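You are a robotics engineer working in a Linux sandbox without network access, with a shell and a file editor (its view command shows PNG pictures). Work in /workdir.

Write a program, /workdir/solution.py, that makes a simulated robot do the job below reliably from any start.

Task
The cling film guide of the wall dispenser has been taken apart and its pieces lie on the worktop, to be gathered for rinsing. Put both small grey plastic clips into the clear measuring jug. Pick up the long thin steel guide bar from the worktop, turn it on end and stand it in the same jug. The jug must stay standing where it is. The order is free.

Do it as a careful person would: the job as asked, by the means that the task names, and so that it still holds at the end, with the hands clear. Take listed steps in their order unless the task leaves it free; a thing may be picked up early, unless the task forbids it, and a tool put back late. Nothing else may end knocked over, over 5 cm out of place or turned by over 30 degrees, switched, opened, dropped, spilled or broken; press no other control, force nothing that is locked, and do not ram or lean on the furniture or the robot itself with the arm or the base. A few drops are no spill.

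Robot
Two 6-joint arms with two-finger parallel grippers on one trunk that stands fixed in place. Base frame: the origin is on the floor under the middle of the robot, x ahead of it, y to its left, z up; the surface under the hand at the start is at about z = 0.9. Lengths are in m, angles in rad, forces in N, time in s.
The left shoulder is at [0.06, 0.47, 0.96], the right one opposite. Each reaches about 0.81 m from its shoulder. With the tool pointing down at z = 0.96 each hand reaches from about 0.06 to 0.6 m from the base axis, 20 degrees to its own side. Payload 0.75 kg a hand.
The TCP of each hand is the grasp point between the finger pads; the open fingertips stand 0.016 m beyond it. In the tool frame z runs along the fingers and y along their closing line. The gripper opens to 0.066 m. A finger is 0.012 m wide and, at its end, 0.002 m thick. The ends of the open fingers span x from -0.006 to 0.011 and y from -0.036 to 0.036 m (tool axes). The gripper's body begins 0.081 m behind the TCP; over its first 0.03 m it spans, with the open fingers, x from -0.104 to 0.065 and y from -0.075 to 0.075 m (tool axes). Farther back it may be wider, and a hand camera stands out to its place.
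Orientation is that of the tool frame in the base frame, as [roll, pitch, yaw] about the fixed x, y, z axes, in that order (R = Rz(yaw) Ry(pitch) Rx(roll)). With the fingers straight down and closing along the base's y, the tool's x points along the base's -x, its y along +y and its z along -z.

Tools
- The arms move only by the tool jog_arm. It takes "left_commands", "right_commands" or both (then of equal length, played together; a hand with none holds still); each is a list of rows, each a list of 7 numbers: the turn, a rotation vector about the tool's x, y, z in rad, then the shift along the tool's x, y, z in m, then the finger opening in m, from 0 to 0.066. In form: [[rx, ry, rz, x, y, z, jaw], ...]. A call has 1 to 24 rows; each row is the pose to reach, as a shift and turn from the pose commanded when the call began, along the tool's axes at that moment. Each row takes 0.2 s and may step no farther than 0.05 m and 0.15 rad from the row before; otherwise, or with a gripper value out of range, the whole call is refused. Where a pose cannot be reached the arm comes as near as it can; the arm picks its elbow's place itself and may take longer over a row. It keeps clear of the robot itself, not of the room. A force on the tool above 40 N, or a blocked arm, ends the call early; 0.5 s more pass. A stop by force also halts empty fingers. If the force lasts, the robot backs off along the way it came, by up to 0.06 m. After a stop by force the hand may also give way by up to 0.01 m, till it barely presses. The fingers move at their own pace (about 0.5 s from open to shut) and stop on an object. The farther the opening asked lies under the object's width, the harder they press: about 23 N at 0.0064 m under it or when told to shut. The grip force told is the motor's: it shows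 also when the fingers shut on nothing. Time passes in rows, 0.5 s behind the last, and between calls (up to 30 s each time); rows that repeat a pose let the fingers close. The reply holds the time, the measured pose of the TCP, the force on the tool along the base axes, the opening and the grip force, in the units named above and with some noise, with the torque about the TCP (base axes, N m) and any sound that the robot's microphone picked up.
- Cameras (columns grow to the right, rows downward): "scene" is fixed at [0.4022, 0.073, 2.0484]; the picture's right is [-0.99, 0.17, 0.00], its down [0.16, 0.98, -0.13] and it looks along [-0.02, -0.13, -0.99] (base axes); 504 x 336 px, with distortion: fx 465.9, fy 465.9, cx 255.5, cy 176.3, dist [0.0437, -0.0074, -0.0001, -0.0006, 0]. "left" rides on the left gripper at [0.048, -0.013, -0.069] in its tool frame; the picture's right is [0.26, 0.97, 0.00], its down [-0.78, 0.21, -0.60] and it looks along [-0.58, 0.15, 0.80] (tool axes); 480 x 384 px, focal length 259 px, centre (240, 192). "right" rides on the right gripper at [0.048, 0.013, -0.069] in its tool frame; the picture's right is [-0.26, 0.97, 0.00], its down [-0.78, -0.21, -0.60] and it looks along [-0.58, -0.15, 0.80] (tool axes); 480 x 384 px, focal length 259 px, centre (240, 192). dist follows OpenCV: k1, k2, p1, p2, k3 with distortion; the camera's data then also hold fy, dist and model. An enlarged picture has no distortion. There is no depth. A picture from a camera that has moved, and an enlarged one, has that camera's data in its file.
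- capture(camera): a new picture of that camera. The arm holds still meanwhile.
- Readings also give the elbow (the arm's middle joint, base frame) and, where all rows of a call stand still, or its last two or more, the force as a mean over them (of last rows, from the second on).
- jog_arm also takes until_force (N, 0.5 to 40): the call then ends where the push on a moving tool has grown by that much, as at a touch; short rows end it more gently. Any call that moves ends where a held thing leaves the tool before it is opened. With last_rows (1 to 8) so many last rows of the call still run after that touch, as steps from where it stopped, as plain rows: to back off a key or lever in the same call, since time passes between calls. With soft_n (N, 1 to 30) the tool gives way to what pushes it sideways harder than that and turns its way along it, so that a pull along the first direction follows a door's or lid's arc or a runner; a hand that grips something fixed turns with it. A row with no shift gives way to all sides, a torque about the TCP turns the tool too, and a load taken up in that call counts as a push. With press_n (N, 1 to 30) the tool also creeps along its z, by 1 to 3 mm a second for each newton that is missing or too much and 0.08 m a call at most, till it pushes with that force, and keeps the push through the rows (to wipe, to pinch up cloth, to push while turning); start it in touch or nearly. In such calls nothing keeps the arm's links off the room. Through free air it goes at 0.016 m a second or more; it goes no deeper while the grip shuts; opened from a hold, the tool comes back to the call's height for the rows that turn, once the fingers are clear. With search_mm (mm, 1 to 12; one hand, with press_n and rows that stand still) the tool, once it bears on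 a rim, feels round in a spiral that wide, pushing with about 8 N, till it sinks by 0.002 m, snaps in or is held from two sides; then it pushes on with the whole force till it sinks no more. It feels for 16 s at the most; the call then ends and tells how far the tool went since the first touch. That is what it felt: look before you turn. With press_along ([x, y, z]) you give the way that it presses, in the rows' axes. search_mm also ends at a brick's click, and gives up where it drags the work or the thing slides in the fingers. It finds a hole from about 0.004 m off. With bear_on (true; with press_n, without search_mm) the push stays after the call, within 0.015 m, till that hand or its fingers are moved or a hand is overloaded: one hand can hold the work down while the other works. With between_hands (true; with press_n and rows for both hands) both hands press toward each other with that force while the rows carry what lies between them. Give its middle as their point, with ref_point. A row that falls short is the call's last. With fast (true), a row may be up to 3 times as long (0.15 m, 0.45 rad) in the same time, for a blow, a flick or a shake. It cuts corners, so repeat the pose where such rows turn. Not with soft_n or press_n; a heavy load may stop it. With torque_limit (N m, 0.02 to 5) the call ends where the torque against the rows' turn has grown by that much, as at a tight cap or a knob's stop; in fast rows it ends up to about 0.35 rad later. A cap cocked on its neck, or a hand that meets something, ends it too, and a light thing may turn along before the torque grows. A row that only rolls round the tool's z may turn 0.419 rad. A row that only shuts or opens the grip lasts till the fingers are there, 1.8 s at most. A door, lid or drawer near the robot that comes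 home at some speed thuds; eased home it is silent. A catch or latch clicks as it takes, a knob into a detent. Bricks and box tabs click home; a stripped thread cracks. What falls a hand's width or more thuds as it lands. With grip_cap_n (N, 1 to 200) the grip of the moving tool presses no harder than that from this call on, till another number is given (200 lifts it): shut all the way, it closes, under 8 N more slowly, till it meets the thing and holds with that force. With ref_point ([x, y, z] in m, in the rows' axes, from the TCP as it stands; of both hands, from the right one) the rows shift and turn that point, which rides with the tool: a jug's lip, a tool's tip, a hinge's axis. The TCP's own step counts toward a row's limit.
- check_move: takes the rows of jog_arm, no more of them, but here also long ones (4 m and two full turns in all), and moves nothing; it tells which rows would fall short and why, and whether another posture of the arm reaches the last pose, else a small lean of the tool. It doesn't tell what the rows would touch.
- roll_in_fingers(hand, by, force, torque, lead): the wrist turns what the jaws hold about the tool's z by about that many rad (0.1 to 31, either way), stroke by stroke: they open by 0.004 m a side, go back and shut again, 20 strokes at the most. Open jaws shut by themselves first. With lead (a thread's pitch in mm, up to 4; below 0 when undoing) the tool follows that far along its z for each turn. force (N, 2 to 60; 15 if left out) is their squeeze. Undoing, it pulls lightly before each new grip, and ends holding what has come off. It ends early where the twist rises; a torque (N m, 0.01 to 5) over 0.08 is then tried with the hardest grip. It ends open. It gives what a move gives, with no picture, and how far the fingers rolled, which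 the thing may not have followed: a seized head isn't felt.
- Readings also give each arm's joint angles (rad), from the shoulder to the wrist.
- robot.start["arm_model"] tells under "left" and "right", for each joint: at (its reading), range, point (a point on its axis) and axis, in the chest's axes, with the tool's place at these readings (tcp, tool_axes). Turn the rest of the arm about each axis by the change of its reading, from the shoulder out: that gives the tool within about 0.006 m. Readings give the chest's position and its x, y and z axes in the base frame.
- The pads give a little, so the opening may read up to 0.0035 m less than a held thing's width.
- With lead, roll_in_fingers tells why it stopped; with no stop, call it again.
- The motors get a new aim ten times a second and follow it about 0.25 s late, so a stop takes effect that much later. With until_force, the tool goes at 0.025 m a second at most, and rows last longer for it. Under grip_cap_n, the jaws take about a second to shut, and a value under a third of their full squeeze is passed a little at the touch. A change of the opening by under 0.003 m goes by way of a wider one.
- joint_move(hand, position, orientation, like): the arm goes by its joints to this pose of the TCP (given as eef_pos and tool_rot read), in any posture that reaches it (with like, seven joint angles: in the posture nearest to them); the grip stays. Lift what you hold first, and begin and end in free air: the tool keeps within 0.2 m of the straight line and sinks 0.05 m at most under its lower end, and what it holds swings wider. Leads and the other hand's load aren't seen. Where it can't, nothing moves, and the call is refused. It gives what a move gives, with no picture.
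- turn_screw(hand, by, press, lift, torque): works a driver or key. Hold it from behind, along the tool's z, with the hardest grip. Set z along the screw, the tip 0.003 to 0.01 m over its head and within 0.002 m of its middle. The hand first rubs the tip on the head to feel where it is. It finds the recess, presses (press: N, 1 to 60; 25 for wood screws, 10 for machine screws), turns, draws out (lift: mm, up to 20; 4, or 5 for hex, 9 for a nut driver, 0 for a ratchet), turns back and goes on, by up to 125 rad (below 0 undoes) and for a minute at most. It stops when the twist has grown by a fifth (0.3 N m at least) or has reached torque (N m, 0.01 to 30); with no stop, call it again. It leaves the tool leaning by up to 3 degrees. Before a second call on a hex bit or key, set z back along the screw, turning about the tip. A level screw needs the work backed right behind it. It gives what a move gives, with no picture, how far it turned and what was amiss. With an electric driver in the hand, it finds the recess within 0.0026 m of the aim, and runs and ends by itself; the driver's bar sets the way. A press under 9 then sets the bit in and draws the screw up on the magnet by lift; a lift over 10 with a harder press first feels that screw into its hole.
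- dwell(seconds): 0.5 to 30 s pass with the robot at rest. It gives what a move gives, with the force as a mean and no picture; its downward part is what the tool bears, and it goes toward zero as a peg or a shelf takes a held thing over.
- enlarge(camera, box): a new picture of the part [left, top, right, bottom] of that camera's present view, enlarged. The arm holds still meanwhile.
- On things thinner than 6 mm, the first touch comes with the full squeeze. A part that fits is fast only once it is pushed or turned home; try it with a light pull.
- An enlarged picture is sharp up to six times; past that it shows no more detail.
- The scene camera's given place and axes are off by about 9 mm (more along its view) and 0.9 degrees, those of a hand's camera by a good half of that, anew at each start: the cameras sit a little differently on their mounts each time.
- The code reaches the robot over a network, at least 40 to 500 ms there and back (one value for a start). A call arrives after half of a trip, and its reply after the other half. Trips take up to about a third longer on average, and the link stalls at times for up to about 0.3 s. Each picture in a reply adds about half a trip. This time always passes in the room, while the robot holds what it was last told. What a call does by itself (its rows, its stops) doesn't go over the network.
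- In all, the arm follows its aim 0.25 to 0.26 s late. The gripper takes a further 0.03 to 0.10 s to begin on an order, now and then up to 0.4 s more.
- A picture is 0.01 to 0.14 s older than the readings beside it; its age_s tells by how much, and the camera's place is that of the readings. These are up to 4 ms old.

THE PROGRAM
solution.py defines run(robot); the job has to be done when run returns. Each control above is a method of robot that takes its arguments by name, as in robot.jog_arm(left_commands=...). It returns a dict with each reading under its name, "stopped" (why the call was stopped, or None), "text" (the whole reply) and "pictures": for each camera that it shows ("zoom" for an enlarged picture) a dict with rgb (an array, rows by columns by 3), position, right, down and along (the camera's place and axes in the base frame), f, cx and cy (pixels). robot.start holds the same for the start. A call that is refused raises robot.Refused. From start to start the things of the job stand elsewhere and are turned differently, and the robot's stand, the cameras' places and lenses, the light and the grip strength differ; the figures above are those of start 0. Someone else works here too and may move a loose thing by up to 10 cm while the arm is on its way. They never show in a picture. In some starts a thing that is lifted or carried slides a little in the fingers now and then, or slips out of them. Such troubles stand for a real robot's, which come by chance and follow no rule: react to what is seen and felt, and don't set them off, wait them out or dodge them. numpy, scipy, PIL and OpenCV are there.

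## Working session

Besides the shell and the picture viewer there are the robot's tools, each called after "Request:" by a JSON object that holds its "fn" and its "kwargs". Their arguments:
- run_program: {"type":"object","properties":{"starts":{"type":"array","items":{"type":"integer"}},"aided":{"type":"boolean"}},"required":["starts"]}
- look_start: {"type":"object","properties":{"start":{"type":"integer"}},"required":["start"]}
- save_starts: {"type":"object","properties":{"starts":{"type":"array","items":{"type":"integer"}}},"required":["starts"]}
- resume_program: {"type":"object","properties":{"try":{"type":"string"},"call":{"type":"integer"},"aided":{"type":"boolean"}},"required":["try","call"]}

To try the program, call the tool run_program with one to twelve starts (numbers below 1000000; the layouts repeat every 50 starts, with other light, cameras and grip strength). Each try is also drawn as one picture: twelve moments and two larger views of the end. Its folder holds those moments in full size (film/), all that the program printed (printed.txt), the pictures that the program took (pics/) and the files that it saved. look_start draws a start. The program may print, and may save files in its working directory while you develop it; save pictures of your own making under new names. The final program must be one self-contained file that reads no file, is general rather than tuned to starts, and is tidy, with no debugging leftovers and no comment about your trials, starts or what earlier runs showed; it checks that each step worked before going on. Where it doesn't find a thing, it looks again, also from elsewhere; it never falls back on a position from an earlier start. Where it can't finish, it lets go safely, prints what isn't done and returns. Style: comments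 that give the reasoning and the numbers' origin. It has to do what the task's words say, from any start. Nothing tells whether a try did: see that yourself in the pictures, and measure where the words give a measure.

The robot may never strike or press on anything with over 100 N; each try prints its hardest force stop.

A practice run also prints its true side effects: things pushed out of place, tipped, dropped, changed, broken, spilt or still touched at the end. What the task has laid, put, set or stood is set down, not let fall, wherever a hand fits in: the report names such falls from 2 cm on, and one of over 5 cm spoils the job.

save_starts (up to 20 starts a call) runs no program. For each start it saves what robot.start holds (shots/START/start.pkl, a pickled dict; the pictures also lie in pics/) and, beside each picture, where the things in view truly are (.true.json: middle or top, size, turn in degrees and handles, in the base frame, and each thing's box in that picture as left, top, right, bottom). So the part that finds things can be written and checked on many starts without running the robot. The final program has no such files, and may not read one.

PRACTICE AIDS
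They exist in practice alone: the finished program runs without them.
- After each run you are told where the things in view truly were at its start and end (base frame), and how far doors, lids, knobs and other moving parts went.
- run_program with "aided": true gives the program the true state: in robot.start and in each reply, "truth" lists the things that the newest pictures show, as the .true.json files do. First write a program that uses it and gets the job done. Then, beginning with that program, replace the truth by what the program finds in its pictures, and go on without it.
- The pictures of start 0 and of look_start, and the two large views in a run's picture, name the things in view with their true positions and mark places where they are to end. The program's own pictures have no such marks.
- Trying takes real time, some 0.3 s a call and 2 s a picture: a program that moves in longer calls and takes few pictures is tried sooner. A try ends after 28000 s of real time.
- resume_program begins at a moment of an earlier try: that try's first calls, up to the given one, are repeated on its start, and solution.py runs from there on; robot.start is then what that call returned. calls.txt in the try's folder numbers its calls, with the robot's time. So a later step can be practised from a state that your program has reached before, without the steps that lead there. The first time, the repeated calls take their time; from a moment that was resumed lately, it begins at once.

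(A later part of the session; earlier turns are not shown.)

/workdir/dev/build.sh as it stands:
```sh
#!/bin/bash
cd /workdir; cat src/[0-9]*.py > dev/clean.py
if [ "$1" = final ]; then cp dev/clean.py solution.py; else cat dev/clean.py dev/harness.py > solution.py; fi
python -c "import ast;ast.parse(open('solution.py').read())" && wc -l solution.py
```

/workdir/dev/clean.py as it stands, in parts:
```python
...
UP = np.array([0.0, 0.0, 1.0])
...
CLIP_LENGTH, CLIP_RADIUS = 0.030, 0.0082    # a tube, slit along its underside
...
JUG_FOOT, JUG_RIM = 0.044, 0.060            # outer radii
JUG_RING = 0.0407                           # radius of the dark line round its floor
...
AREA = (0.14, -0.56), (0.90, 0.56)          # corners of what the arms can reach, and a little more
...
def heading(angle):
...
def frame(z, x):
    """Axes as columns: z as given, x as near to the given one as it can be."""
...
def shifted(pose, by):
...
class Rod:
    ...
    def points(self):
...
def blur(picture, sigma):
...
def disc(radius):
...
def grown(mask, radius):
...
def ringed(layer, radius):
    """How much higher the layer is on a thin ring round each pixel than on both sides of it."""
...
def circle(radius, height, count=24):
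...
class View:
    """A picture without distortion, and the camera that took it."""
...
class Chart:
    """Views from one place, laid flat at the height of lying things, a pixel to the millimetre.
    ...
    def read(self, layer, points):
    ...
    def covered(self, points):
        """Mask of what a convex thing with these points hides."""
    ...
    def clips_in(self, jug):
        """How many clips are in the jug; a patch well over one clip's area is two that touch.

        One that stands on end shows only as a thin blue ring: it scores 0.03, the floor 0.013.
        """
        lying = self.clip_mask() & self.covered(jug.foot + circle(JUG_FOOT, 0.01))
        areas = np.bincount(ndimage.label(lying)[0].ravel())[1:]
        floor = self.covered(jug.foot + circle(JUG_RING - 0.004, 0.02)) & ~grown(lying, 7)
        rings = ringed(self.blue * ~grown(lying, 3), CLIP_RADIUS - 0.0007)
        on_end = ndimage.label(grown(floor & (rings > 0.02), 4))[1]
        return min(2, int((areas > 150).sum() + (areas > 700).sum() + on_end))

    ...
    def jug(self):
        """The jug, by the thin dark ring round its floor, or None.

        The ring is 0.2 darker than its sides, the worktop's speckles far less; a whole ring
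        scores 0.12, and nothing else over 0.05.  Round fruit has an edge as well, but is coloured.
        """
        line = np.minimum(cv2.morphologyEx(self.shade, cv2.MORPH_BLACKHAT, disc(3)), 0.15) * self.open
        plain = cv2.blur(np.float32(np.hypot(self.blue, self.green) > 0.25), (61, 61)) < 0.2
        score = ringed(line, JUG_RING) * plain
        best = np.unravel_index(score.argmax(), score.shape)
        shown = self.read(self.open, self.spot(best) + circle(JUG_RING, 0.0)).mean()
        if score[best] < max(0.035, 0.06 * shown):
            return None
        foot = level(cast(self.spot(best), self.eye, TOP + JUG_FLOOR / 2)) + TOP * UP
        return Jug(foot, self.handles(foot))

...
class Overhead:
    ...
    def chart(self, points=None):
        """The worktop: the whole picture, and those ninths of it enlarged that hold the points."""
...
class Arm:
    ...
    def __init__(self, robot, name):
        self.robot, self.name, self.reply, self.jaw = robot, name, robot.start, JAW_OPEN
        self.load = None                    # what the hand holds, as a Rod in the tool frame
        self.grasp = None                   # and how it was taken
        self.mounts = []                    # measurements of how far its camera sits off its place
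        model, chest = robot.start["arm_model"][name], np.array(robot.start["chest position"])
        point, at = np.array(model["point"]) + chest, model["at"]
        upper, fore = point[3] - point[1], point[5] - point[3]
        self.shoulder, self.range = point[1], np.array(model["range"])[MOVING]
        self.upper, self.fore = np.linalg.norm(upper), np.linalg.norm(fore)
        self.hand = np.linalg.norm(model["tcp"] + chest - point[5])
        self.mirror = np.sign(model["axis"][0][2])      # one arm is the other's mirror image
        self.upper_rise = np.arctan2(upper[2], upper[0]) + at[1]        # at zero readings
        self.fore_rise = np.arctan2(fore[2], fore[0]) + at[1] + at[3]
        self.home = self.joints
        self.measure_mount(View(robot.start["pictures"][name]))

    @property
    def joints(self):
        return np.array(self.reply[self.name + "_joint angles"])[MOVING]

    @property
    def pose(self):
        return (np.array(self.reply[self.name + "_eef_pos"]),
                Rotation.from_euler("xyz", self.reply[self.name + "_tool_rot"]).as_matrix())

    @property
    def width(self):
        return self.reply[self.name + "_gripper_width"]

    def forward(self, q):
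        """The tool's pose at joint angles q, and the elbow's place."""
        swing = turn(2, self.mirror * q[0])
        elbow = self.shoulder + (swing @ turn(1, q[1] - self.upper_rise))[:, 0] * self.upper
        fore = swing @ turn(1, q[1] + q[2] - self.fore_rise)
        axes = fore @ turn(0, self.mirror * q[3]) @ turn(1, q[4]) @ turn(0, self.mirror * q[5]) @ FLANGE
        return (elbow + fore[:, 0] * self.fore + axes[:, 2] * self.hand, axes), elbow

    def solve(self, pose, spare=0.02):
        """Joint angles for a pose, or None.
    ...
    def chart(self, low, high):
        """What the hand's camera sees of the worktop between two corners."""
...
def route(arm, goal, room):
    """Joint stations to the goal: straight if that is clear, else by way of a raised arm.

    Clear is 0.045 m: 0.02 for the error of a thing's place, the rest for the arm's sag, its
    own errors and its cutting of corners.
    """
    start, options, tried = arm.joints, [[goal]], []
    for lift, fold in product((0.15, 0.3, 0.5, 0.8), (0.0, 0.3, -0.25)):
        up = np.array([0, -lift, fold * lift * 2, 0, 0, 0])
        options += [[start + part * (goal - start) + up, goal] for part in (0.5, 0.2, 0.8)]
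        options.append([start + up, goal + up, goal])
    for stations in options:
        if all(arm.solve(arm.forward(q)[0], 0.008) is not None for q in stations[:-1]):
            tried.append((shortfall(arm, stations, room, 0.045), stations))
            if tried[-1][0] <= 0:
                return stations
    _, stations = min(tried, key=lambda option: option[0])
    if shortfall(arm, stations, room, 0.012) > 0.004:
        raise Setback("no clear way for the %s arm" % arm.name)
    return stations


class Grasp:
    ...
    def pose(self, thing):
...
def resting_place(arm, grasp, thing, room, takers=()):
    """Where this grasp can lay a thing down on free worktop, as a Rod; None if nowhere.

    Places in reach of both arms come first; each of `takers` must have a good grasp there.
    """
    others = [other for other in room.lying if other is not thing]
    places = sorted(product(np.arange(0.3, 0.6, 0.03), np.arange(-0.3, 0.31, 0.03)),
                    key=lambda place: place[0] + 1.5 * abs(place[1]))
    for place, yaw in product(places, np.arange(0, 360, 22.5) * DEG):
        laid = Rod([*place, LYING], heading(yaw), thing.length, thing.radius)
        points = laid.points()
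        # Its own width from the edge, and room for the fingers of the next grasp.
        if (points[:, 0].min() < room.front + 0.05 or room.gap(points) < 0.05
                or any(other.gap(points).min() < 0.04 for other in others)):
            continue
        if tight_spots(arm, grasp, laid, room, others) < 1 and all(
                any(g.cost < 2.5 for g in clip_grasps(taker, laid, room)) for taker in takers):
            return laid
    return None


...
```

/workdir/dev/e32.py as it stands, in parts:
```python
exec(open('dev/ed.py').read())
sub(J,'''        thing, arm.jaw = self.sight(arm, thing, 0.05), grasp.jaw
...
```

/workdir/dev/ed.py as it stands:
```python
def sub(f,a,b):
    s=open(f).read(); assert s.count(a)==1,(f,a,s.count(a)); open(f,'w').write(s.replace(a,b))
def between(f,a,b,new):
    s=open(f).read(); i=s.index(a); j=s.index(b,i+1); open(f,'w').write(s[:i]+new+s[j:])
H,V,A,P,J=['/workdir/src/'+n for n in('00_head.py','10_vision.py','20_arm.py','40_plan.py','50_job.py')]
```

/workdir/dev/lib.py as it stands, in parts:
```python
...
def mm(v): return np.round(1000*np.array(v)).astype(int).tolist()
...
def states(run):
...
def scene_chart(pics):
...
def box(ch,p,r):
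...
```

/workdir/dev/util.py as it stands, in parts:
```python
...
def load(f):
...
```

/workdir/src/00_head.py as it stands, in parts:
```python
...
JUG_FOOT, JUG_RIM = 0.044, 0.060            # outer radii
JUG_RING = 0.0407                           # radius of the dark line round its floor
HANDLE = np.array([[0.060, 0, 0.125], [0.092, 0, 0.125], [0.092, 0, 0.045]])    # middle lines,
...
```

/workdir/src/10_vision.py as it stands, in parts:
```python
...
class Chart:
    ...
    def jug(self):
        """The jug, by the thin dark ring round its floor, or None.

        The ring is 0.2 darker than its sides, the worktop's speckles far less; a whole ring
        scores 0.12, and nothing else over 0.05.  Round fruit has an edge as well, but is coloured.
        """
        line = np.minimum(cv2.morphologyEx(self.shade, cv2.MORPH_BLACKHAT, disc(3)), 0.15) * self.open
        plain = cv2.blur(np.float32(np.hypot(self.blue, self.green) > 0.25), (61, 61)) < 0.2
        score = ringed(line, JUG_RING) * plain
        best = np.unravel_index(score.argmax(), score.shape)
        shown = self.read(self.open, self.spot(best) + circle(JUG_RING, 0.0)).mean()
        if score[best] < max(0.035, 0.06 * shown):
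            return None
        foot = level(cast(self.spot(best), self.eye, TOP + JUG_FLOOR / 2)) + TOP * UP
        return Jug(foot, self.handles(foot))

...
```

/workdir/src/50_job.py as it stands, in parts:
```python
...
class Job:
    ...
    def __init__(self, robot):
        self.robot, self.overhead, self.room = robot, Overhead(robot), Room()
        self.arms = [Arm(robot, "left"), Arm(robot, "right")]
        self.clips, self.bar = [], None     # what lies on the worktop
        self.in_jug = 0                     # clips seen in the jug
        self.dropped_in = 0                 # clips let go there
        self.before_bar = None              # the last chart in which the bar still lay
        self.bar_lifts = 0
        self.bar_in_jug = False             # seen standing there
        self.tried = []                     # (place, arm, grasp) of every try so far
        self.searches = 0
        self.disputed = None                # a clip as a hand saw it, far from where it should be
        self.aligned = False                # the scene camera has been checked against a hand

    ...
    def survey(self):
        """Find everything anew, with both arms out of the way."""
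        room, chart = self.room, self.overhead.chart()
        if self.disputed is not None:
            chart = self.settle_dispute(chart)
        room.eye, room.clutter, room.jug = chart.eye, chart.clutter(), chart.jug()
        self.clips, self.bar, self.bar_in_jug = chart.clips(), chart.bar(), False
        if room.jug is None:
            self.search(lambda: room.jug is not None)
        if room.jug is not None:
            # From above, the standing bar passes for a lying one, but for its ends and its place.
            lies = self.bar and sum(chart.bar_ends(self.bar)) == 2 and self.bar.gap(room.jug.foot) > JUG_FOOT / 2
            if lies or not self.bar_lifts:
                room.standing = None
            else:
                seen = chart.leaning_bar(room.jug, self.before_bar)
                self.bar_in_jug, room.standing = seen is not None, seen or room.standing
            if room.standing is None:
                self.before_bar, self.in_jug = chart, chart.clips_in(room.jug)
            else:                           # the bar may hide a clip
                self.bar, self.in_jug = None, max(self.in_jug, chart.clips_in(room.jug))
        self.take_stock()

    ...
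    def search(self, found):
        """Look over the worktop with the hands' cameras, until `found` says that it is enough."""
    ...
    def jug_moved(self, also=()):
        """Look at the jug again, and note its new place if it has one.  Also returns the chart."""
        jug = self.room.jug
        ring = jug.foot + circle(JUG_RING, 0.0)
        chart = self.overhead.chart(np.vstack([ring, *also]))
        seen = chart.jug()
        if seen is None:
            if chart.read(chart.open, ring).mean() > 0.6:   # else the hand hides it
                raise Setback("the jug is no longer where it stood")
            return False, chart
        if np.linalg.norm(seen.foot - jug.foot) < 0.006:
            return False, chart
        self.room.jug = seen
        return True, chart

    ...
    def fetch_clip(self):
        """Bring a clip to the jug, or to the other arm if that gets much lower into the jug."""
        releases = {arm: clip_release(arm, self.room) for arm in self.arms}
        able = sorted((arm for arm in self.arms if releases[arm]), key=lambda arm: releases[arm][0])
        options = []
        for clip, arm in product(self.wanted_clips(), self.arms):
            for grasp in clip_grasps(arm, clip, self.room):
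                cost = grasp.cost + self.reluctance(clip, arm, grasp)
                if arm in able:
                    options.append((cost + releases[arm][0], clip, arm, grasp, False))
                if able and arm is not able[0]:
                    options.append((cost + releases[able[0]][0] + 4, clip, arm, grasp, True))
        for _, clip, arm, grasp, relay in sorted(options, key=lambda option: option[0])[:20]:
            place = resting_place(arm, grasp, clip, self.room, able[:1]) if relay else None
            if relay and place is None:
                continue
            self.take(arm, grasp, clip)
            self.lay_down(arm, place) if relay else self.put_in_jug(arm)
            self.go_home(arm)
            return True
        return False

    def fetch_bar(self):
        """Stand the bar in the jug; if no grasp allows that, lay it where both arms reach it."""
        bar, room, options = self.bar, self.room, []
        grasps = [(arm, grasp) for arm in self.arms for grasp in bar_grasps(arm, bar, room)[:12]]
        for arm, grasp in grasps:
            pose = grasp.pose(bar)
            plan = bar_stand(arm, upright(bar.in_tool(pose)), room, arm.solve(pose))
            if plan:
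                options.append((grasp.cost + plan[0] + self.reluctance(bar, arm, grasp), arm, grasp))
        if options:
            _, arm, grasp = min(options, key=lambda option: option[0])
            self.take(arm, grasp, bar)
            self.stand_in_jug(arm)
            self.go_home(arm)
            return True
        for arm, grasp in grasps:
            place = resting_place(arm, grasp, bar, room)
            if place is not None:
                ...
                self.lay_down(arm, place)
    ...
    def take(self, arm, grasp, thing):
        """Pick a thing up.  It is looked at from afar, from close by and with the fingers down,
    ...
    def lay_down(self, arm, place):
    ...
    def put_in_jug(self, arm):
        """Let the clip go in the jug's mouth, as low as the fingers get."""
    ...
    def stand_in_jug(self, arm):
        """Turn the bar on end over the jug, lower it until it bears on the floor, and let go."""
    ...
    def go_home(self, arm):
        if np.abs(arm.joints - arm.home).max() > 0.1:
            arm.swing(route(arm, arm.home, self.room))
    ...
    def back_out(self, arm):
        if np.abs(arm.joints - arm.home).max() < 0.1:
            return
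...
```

```bash
cd /workdir && python - <<'E'
import pickle,numpy as np,collections
d=collections.defaultdict(list)
for s in range(40):
    st=pickle.load(open('shots/%d/start.pkl'%s,'rb'))
    d[tuple(np.round(st['left_eef_pos'],2)),tuple(np.round(st['right_eef_pos'],2))].append(s)
for k,v in d.items(): print([list(map(float,x)) for x in k],v)
E
```

```text
[[0.3, 0.47, 1.16], [0.3, -0.47, 1.16]] [0, 1, 2, 3, 4, 6, 7, 9, 10, 11, 12, 13, 14, 15, 16, 18, 19, 20, 21, 22, 23, 24, 25, 26, 27, 28, 29, 30, 31, 32, 33, 34, 35, 36, 37, 38, 39]
[[0.3, 0.47, 1.16], [0.32, -0.31, 1.23]] [5]
[[0.3, 0.47, 1.16], [0.31, -0.28, 1.23]] [8]
[[0.29, 0.3, 1.23], [0.3, -0.47, 1.16]] [17]
```

View /workdir/runs/015_start17/film.png

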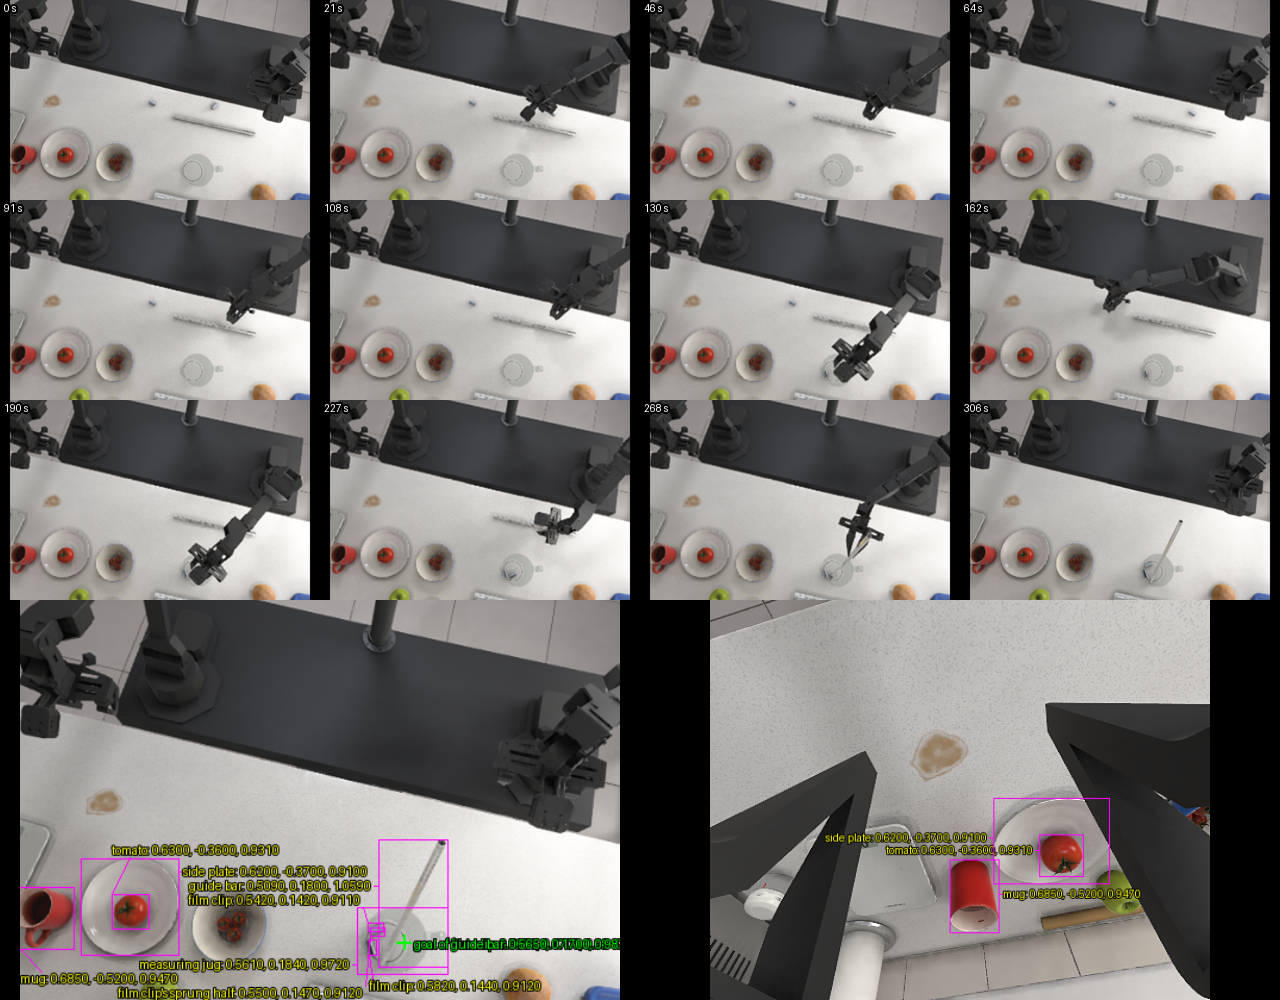

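```bash
cd /workdir && cat > dev/e33.py <<'E'
exec(open('dev/ed.py').read())
sub(V,'''        scores 0.12, and nothing else over 0.05.  Round fruit has an edge as well, but is coloured.
''','''        scores 0.12, and nothing else over 0.05.  Round fruit has an edge as well, but is coloured.
        The camera's errors of height and lens change its size by up to 4 per cent.
''')
sub(V,'''        score = ringed(line, JUG_RING) * plain
''','''        score = np.max([ringed(line, JUG_RING * size) for size in np.linspace(0.95, 1.05, 6)], axis=0) * plain
''')
sub(V,'''        floor = self.covered(jug.foot + circle(JUG_RING - 0.004, 0.02)) & ~grown(lying, 7)
''','''        floor = self.covered(jug.foot + circle(JUG_FOOT, CLIP_LENGTH)) & ~grown(lying, 7)
''')
sub(A,'''        self.home = self.joints
''','''        # It waits straight ahead of its shoulder, fingers down, out of the scene camera's way.
        self.home = self.solve((self.shoulder + [0.24, 0.0, 0.2], frame(-UP, -heading(0))))
''')
sub(A,'''    def forward(self, q):''','''    @property
    def at_home(self):
        return np.abs(self.joints - self.home).max() < 0.1

    def forward(self, q):''')
sub(P,'''    """Joint stations to the goal: straight if that is clear, else by way of a raised arm.
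''','''    """Joint stations to the goal: straight if that is clear, else with the arm raised or drawn back.
''')
sub(P,'''        options.append([start + up, goal + up, goal])
''','''        options.append([start + up, goal + up, goal])
    for far in (0.04, 0.08, 0.12):
        back = arm.solve(shifted(arm.pose, -far * arm.pose[1][:, 2]))
        options += [] if back is None else [[back, goal]]
''')
sub(P,'np.arange(0.3, 0.6, 0.03)','np.arange(0.27, 0.6, 0.03)')
sub(P,'''        # Its own width from the edge, and room for the fingers of the next grasp.
        if (points[:, 0].min() < room.front + 0.05''','''        # No nearer the edge than things have lain, and with room for the next grasp's fingers.
        if (points[:, 0].min() < room.front + 0.005''')
sub(J,'''        """Find everything anew, with both arms out of the way."""
''','''        """Find everything anew, with both arms out of the way."""
        for arm in self.arms:
            self.go_home(arm)
''')
sub(J,'''        if room.jug is None:
            self.search(lambda: room.jug is not None)
''','''        self.jug_in_view = room.jug is not None
        if room.jug is None:
            self.search(lambda: room.jug is not None)
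''')
sub(J,'''        self.in_jug = 0 ''','''        self.jug_in_view = False            # of the scene camera
        self.in_jug = 0 ''')
sub(J,'''            if chart.read(chart.open, ring).mean() > 0.6:   # else the hand hides it
''','''            if self.jug_in_view and chart.read(chart.open, ring).mean() > 0.6:  # else it is hidden
''')
between(J,'''        for _, clip, arm, grasp, relay in sorted(options''','''    def fetch_bar(''','''        relays = 0
        for _, clip, arm, grasp, relay in sorted(options, key=lambda option: option[0]):
            if not relay:
                self.take(arm, grasp, clip)
                self.put_in_jug(arm)
                return True
            relays += 1                     # seeking a place takes long, so only the best do
            place = resting_place(arm, grasp, clip, self.room, able[:1]) if relays <= 8 else None
            if place is not None:
                self.take(arm, grasp, clip)
                self.lay_down(arm, place)
                return True
        return False

''')
sub(J,'''            self.stand_in_jug(arm)
            self.go_home(arm)
''','''            self.stand_in_jug(arm)
''')
sub(J,'''                self.lay_down(arm, place)
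                self.go_home(arm)
''','''                self.lay_down(arm, place)
''')
sub(J,'''        if np.abs(arm.joints - arm.home).max() > 0.1:''','''        if not arm.at_home:''')
sub(J,'''        if np.abs(arm.joints - arm.home).max() < 0.1:''','''        if arm.at_home:''')
E
python dev/e33.py; dev/build.sh; cat > dev/v24.py <<'E'
exec(open('dev/lib.py').read())
for run in sorted(os.path.basename(r) for p in sys.argv[1:] for r in glob.glob('runs/%s*'%p)):
    S,L,P=states(run); out=[]; sc=[]; other=[]; rg=[]
    for k,a,b,d,pics in [s for s in S if s[0]=='survey'][:6]:
        V=[View(p[2]) for p in pics if 'zoom' in p[2]['file']]; firsts=[i for i,v in enumerate(V) if v.lens[0,0]<V[0].lens[0,0]*1.1]
        ch=Chart(V[firsts[-1]:],*AREA); j=ch.jug(); out.append(ch.clips_in(j) if j else -1)
        line=np.minimum(cv2.morphologyEx(ch.shade,cv2.MORPH_BLACKHAT,disc(3)),0.15)*ch.open
        plain = cv2.blur(np.float32(np.hypot(ch.blue, ch.green) > 0.25), (61, 61)) < 0.2
        s=np.max([ringed(line, JUG_RING * size) for size in np.linspace(0.95, 1.05, 6)], axis=0) * plain
        m=ch.covered(j.foot+circle(0.09,0)); sc.append(s.max()); other.append(s[~m].max())
    print(run,*out,'jug %.3f other %.3f'%(min(sc),max(other)))
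E
python dev/v24.py 013 014_start1 > /tmp/a.txt & python dev/v24.py 015 > /tmp/b.txt; wait; cat /tmp/a.txt /tmp/b.txt; python dev/p5.py 015_start17 172 left | tail -3
```

```text
1583 solution.py
013_start0 0 1 1 1 2 2 jug 0.092 other 0.026
013_start1 0 1 2 2 jug 0.087 other 0.035
013_start2 0 1 2 1 jug 0.090 other 0.024
013_start5 0 1 2 2 jug 0.087 other 0.023
013_start7 0 1 1 2 1 jug 0.088 other 0.029
013_start8 0 1 1 2 2 jug 0.082 other 0.025
014_start10 0 1 1 1 1 1 jug 0.129 other 0.024
014_start11 0 1 2 2 2 jug 0.098 other 0.024
014_start12 0 0 1 2 2 jug 0.090 other 0.022
014_start13 0 1 2 2 jug 0.107 other 0.021
014_start14 0 1 2 2 jug 0.090 other 0.022
014_start15 0 1 2 2 jug 0.100 other 0.023
014_start16 0 1 2 1 jug 0.102 other 0.022
015_start10 0 1 1 2 2 jug 0.110 other 0.024
015_start15 0 0 1 2 1 jug 0.102 other 0.023
015_start17 0 0 0 1 2 2 jug 0.073 other 0.022
015_start18 0 1 2 1 jug 0.084 other 0.019
015_start19 0 1 1 2 1 jug 0.107 other 0.023
015_start20 0 1 2 2 jug 0.093 other 0.022
015_start21 0 1 2 2 jug 0.090 other 0.019
015_start22 0 0 1 1 2 jug 0.069 other 0.024
015_start23 0 0 1 2 2 jug 0.089 other 0.025
[300, 470, 1160] [0.201 0.204 1.    0.316]
[[ 1.2  -0.29  2.29 -1.59  0.99 -1.28]
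 [-0.   -0.31  1.66 -0.    1.9  -0.  ]]Traceback (most recent call last):
  File "/workdir/dev/v24.py", line 10, in <module>
    m=ch.covered(j.foot+circle(0.09,0)); sc.append(s.max()); other.append(s[~m].max())
                 ^^^^^^
AttributeError: 'NoneType' object has no attribute 'foot'
```

```bash
cd /workdir && cat > dev/v25.py <<'E'
exec(open('dev/lib.py').read())
S,L,P=states('015_start24')
for k,a,b,d,pics in [s for s in S if s[0]=='survey'][:6]:
    V=[View(p[2]) for p in pics if 'zoom' in p[2]['file']]
    ch=Chart(V,*AREA); j=ch.jug()
    line=np.minimum(cv2.morphologyEx(ch.shade,cv2.MORPH_BLACKHAT,disc(3)),0.15)*ch.open
    print(a,len(V),[int(v.lens[0,0]) for v in V][:3],j and mm(j.foot),[round(float(ringed(line, JUG_RING * s).max()),3) for s in np.linspace(0.95, 1.05, 6)])
E
python dev/v25.py
```

```text
1 10 [366, 1015, 1019] [528, -71, 900] [0.119, 0.115, 0.082, 0.036, 0.03, 0.031]
49 10 [366, 1015, 1019] [528, -71, 900] [0.119, 0.115, 0.082, 0.036, 0.03, 0.031]
98 12 [366, 1015, 1019] None [0.042, 0.04, 0.036, 0.033, 0.034, 0.033]
147 14 [1015, 1019, 1014] None [0.016, 0.015, 0.014, 0.015, 0.015, 0.016]
195 10 [1015, 1019, 1014] None [0.034, 0.033, 0.032, 0.031, 0.03, 0.029]
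244 11 [366, 1015, 1019] None [0.038, 0.035, 0.033, 0.031, 0.031, 0.031]
```

```bash
cd /workdir && ls runs/015_start24/pics | wc -l; ls runs/015_start24/pics | grep png | sed -n '95,104p' | tr '\n' ' '; cat > dev/v25.py <<'E'
exec(open('dev/lib.py').read())
out=[]
for run in sorted(os.path.basename(r) for p in sys.argv[1:] for r in glob.glob('runs/%s*'%p)):
    S,L,P=states(run); k,a,b,d,pics=[s for s in S if s[0]=='survey'][0]
    ch=scene_chart(pics); j=ch.jug(); bx=box(ch,j.foot,70)
    line=(np.minimum(cv2.morphologyEx(ch.shade,cv2.MORPH_BLACKHAT,disc(3)),0.15)*ch.open)[bx]; Z=np.linspace(0.9,1.1,41)
    out.append(round(float(Z[np.argmax([ringed(line, JUG_RING * s).max() for s in Z])]),3))
print(out,np.mean(out),np.std(out))
E
python dev/v25.py 013 014 015
```

```text
872
131_left.png 133_left.png 135_left.png 139_right.png 141_right.png 145_right.png 151_right.png 154_right.png 160_zoom.png 161_zoom.png [0.985, 1.005, 1.01, 0.975, 0.99, 1.0, 0.99, 0.995, 0.975, 0.985, 0.99, 0.99, 0.98, 0.995, 0.99, 0.99, 0.98, 0.98, 0.99, 0.985, 0.995, 0.995, 0.98, 0.96] 0.9879166666666667 0.010299339245256897
```

```bash
cd /workdir && sed -i 's/^JUG_RING = 0.0407 /JUG_RING = 0.0402 /' src/00_head.py && sed -i 's/scores 0.12, and nothing else over 0.05\./scores 0.1, and nothing else over 0.035./; s/change its size by up to 4 per cent/change its size by up to 3 per cent/; s/max(0.035, 0.06 \* shown)/max(0.035, 0.05 * shown)/' src/10_vision.py && dev/build.sh; grep -n "0.05 \* shown\|JUG_RING =" solution.py
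```

```text
1583 solution.py
28:JUG_RING = 0.0402                           # radius of the dark line round its floor
381:        if score[best] < max(0.035, 0.05 * shown):
```

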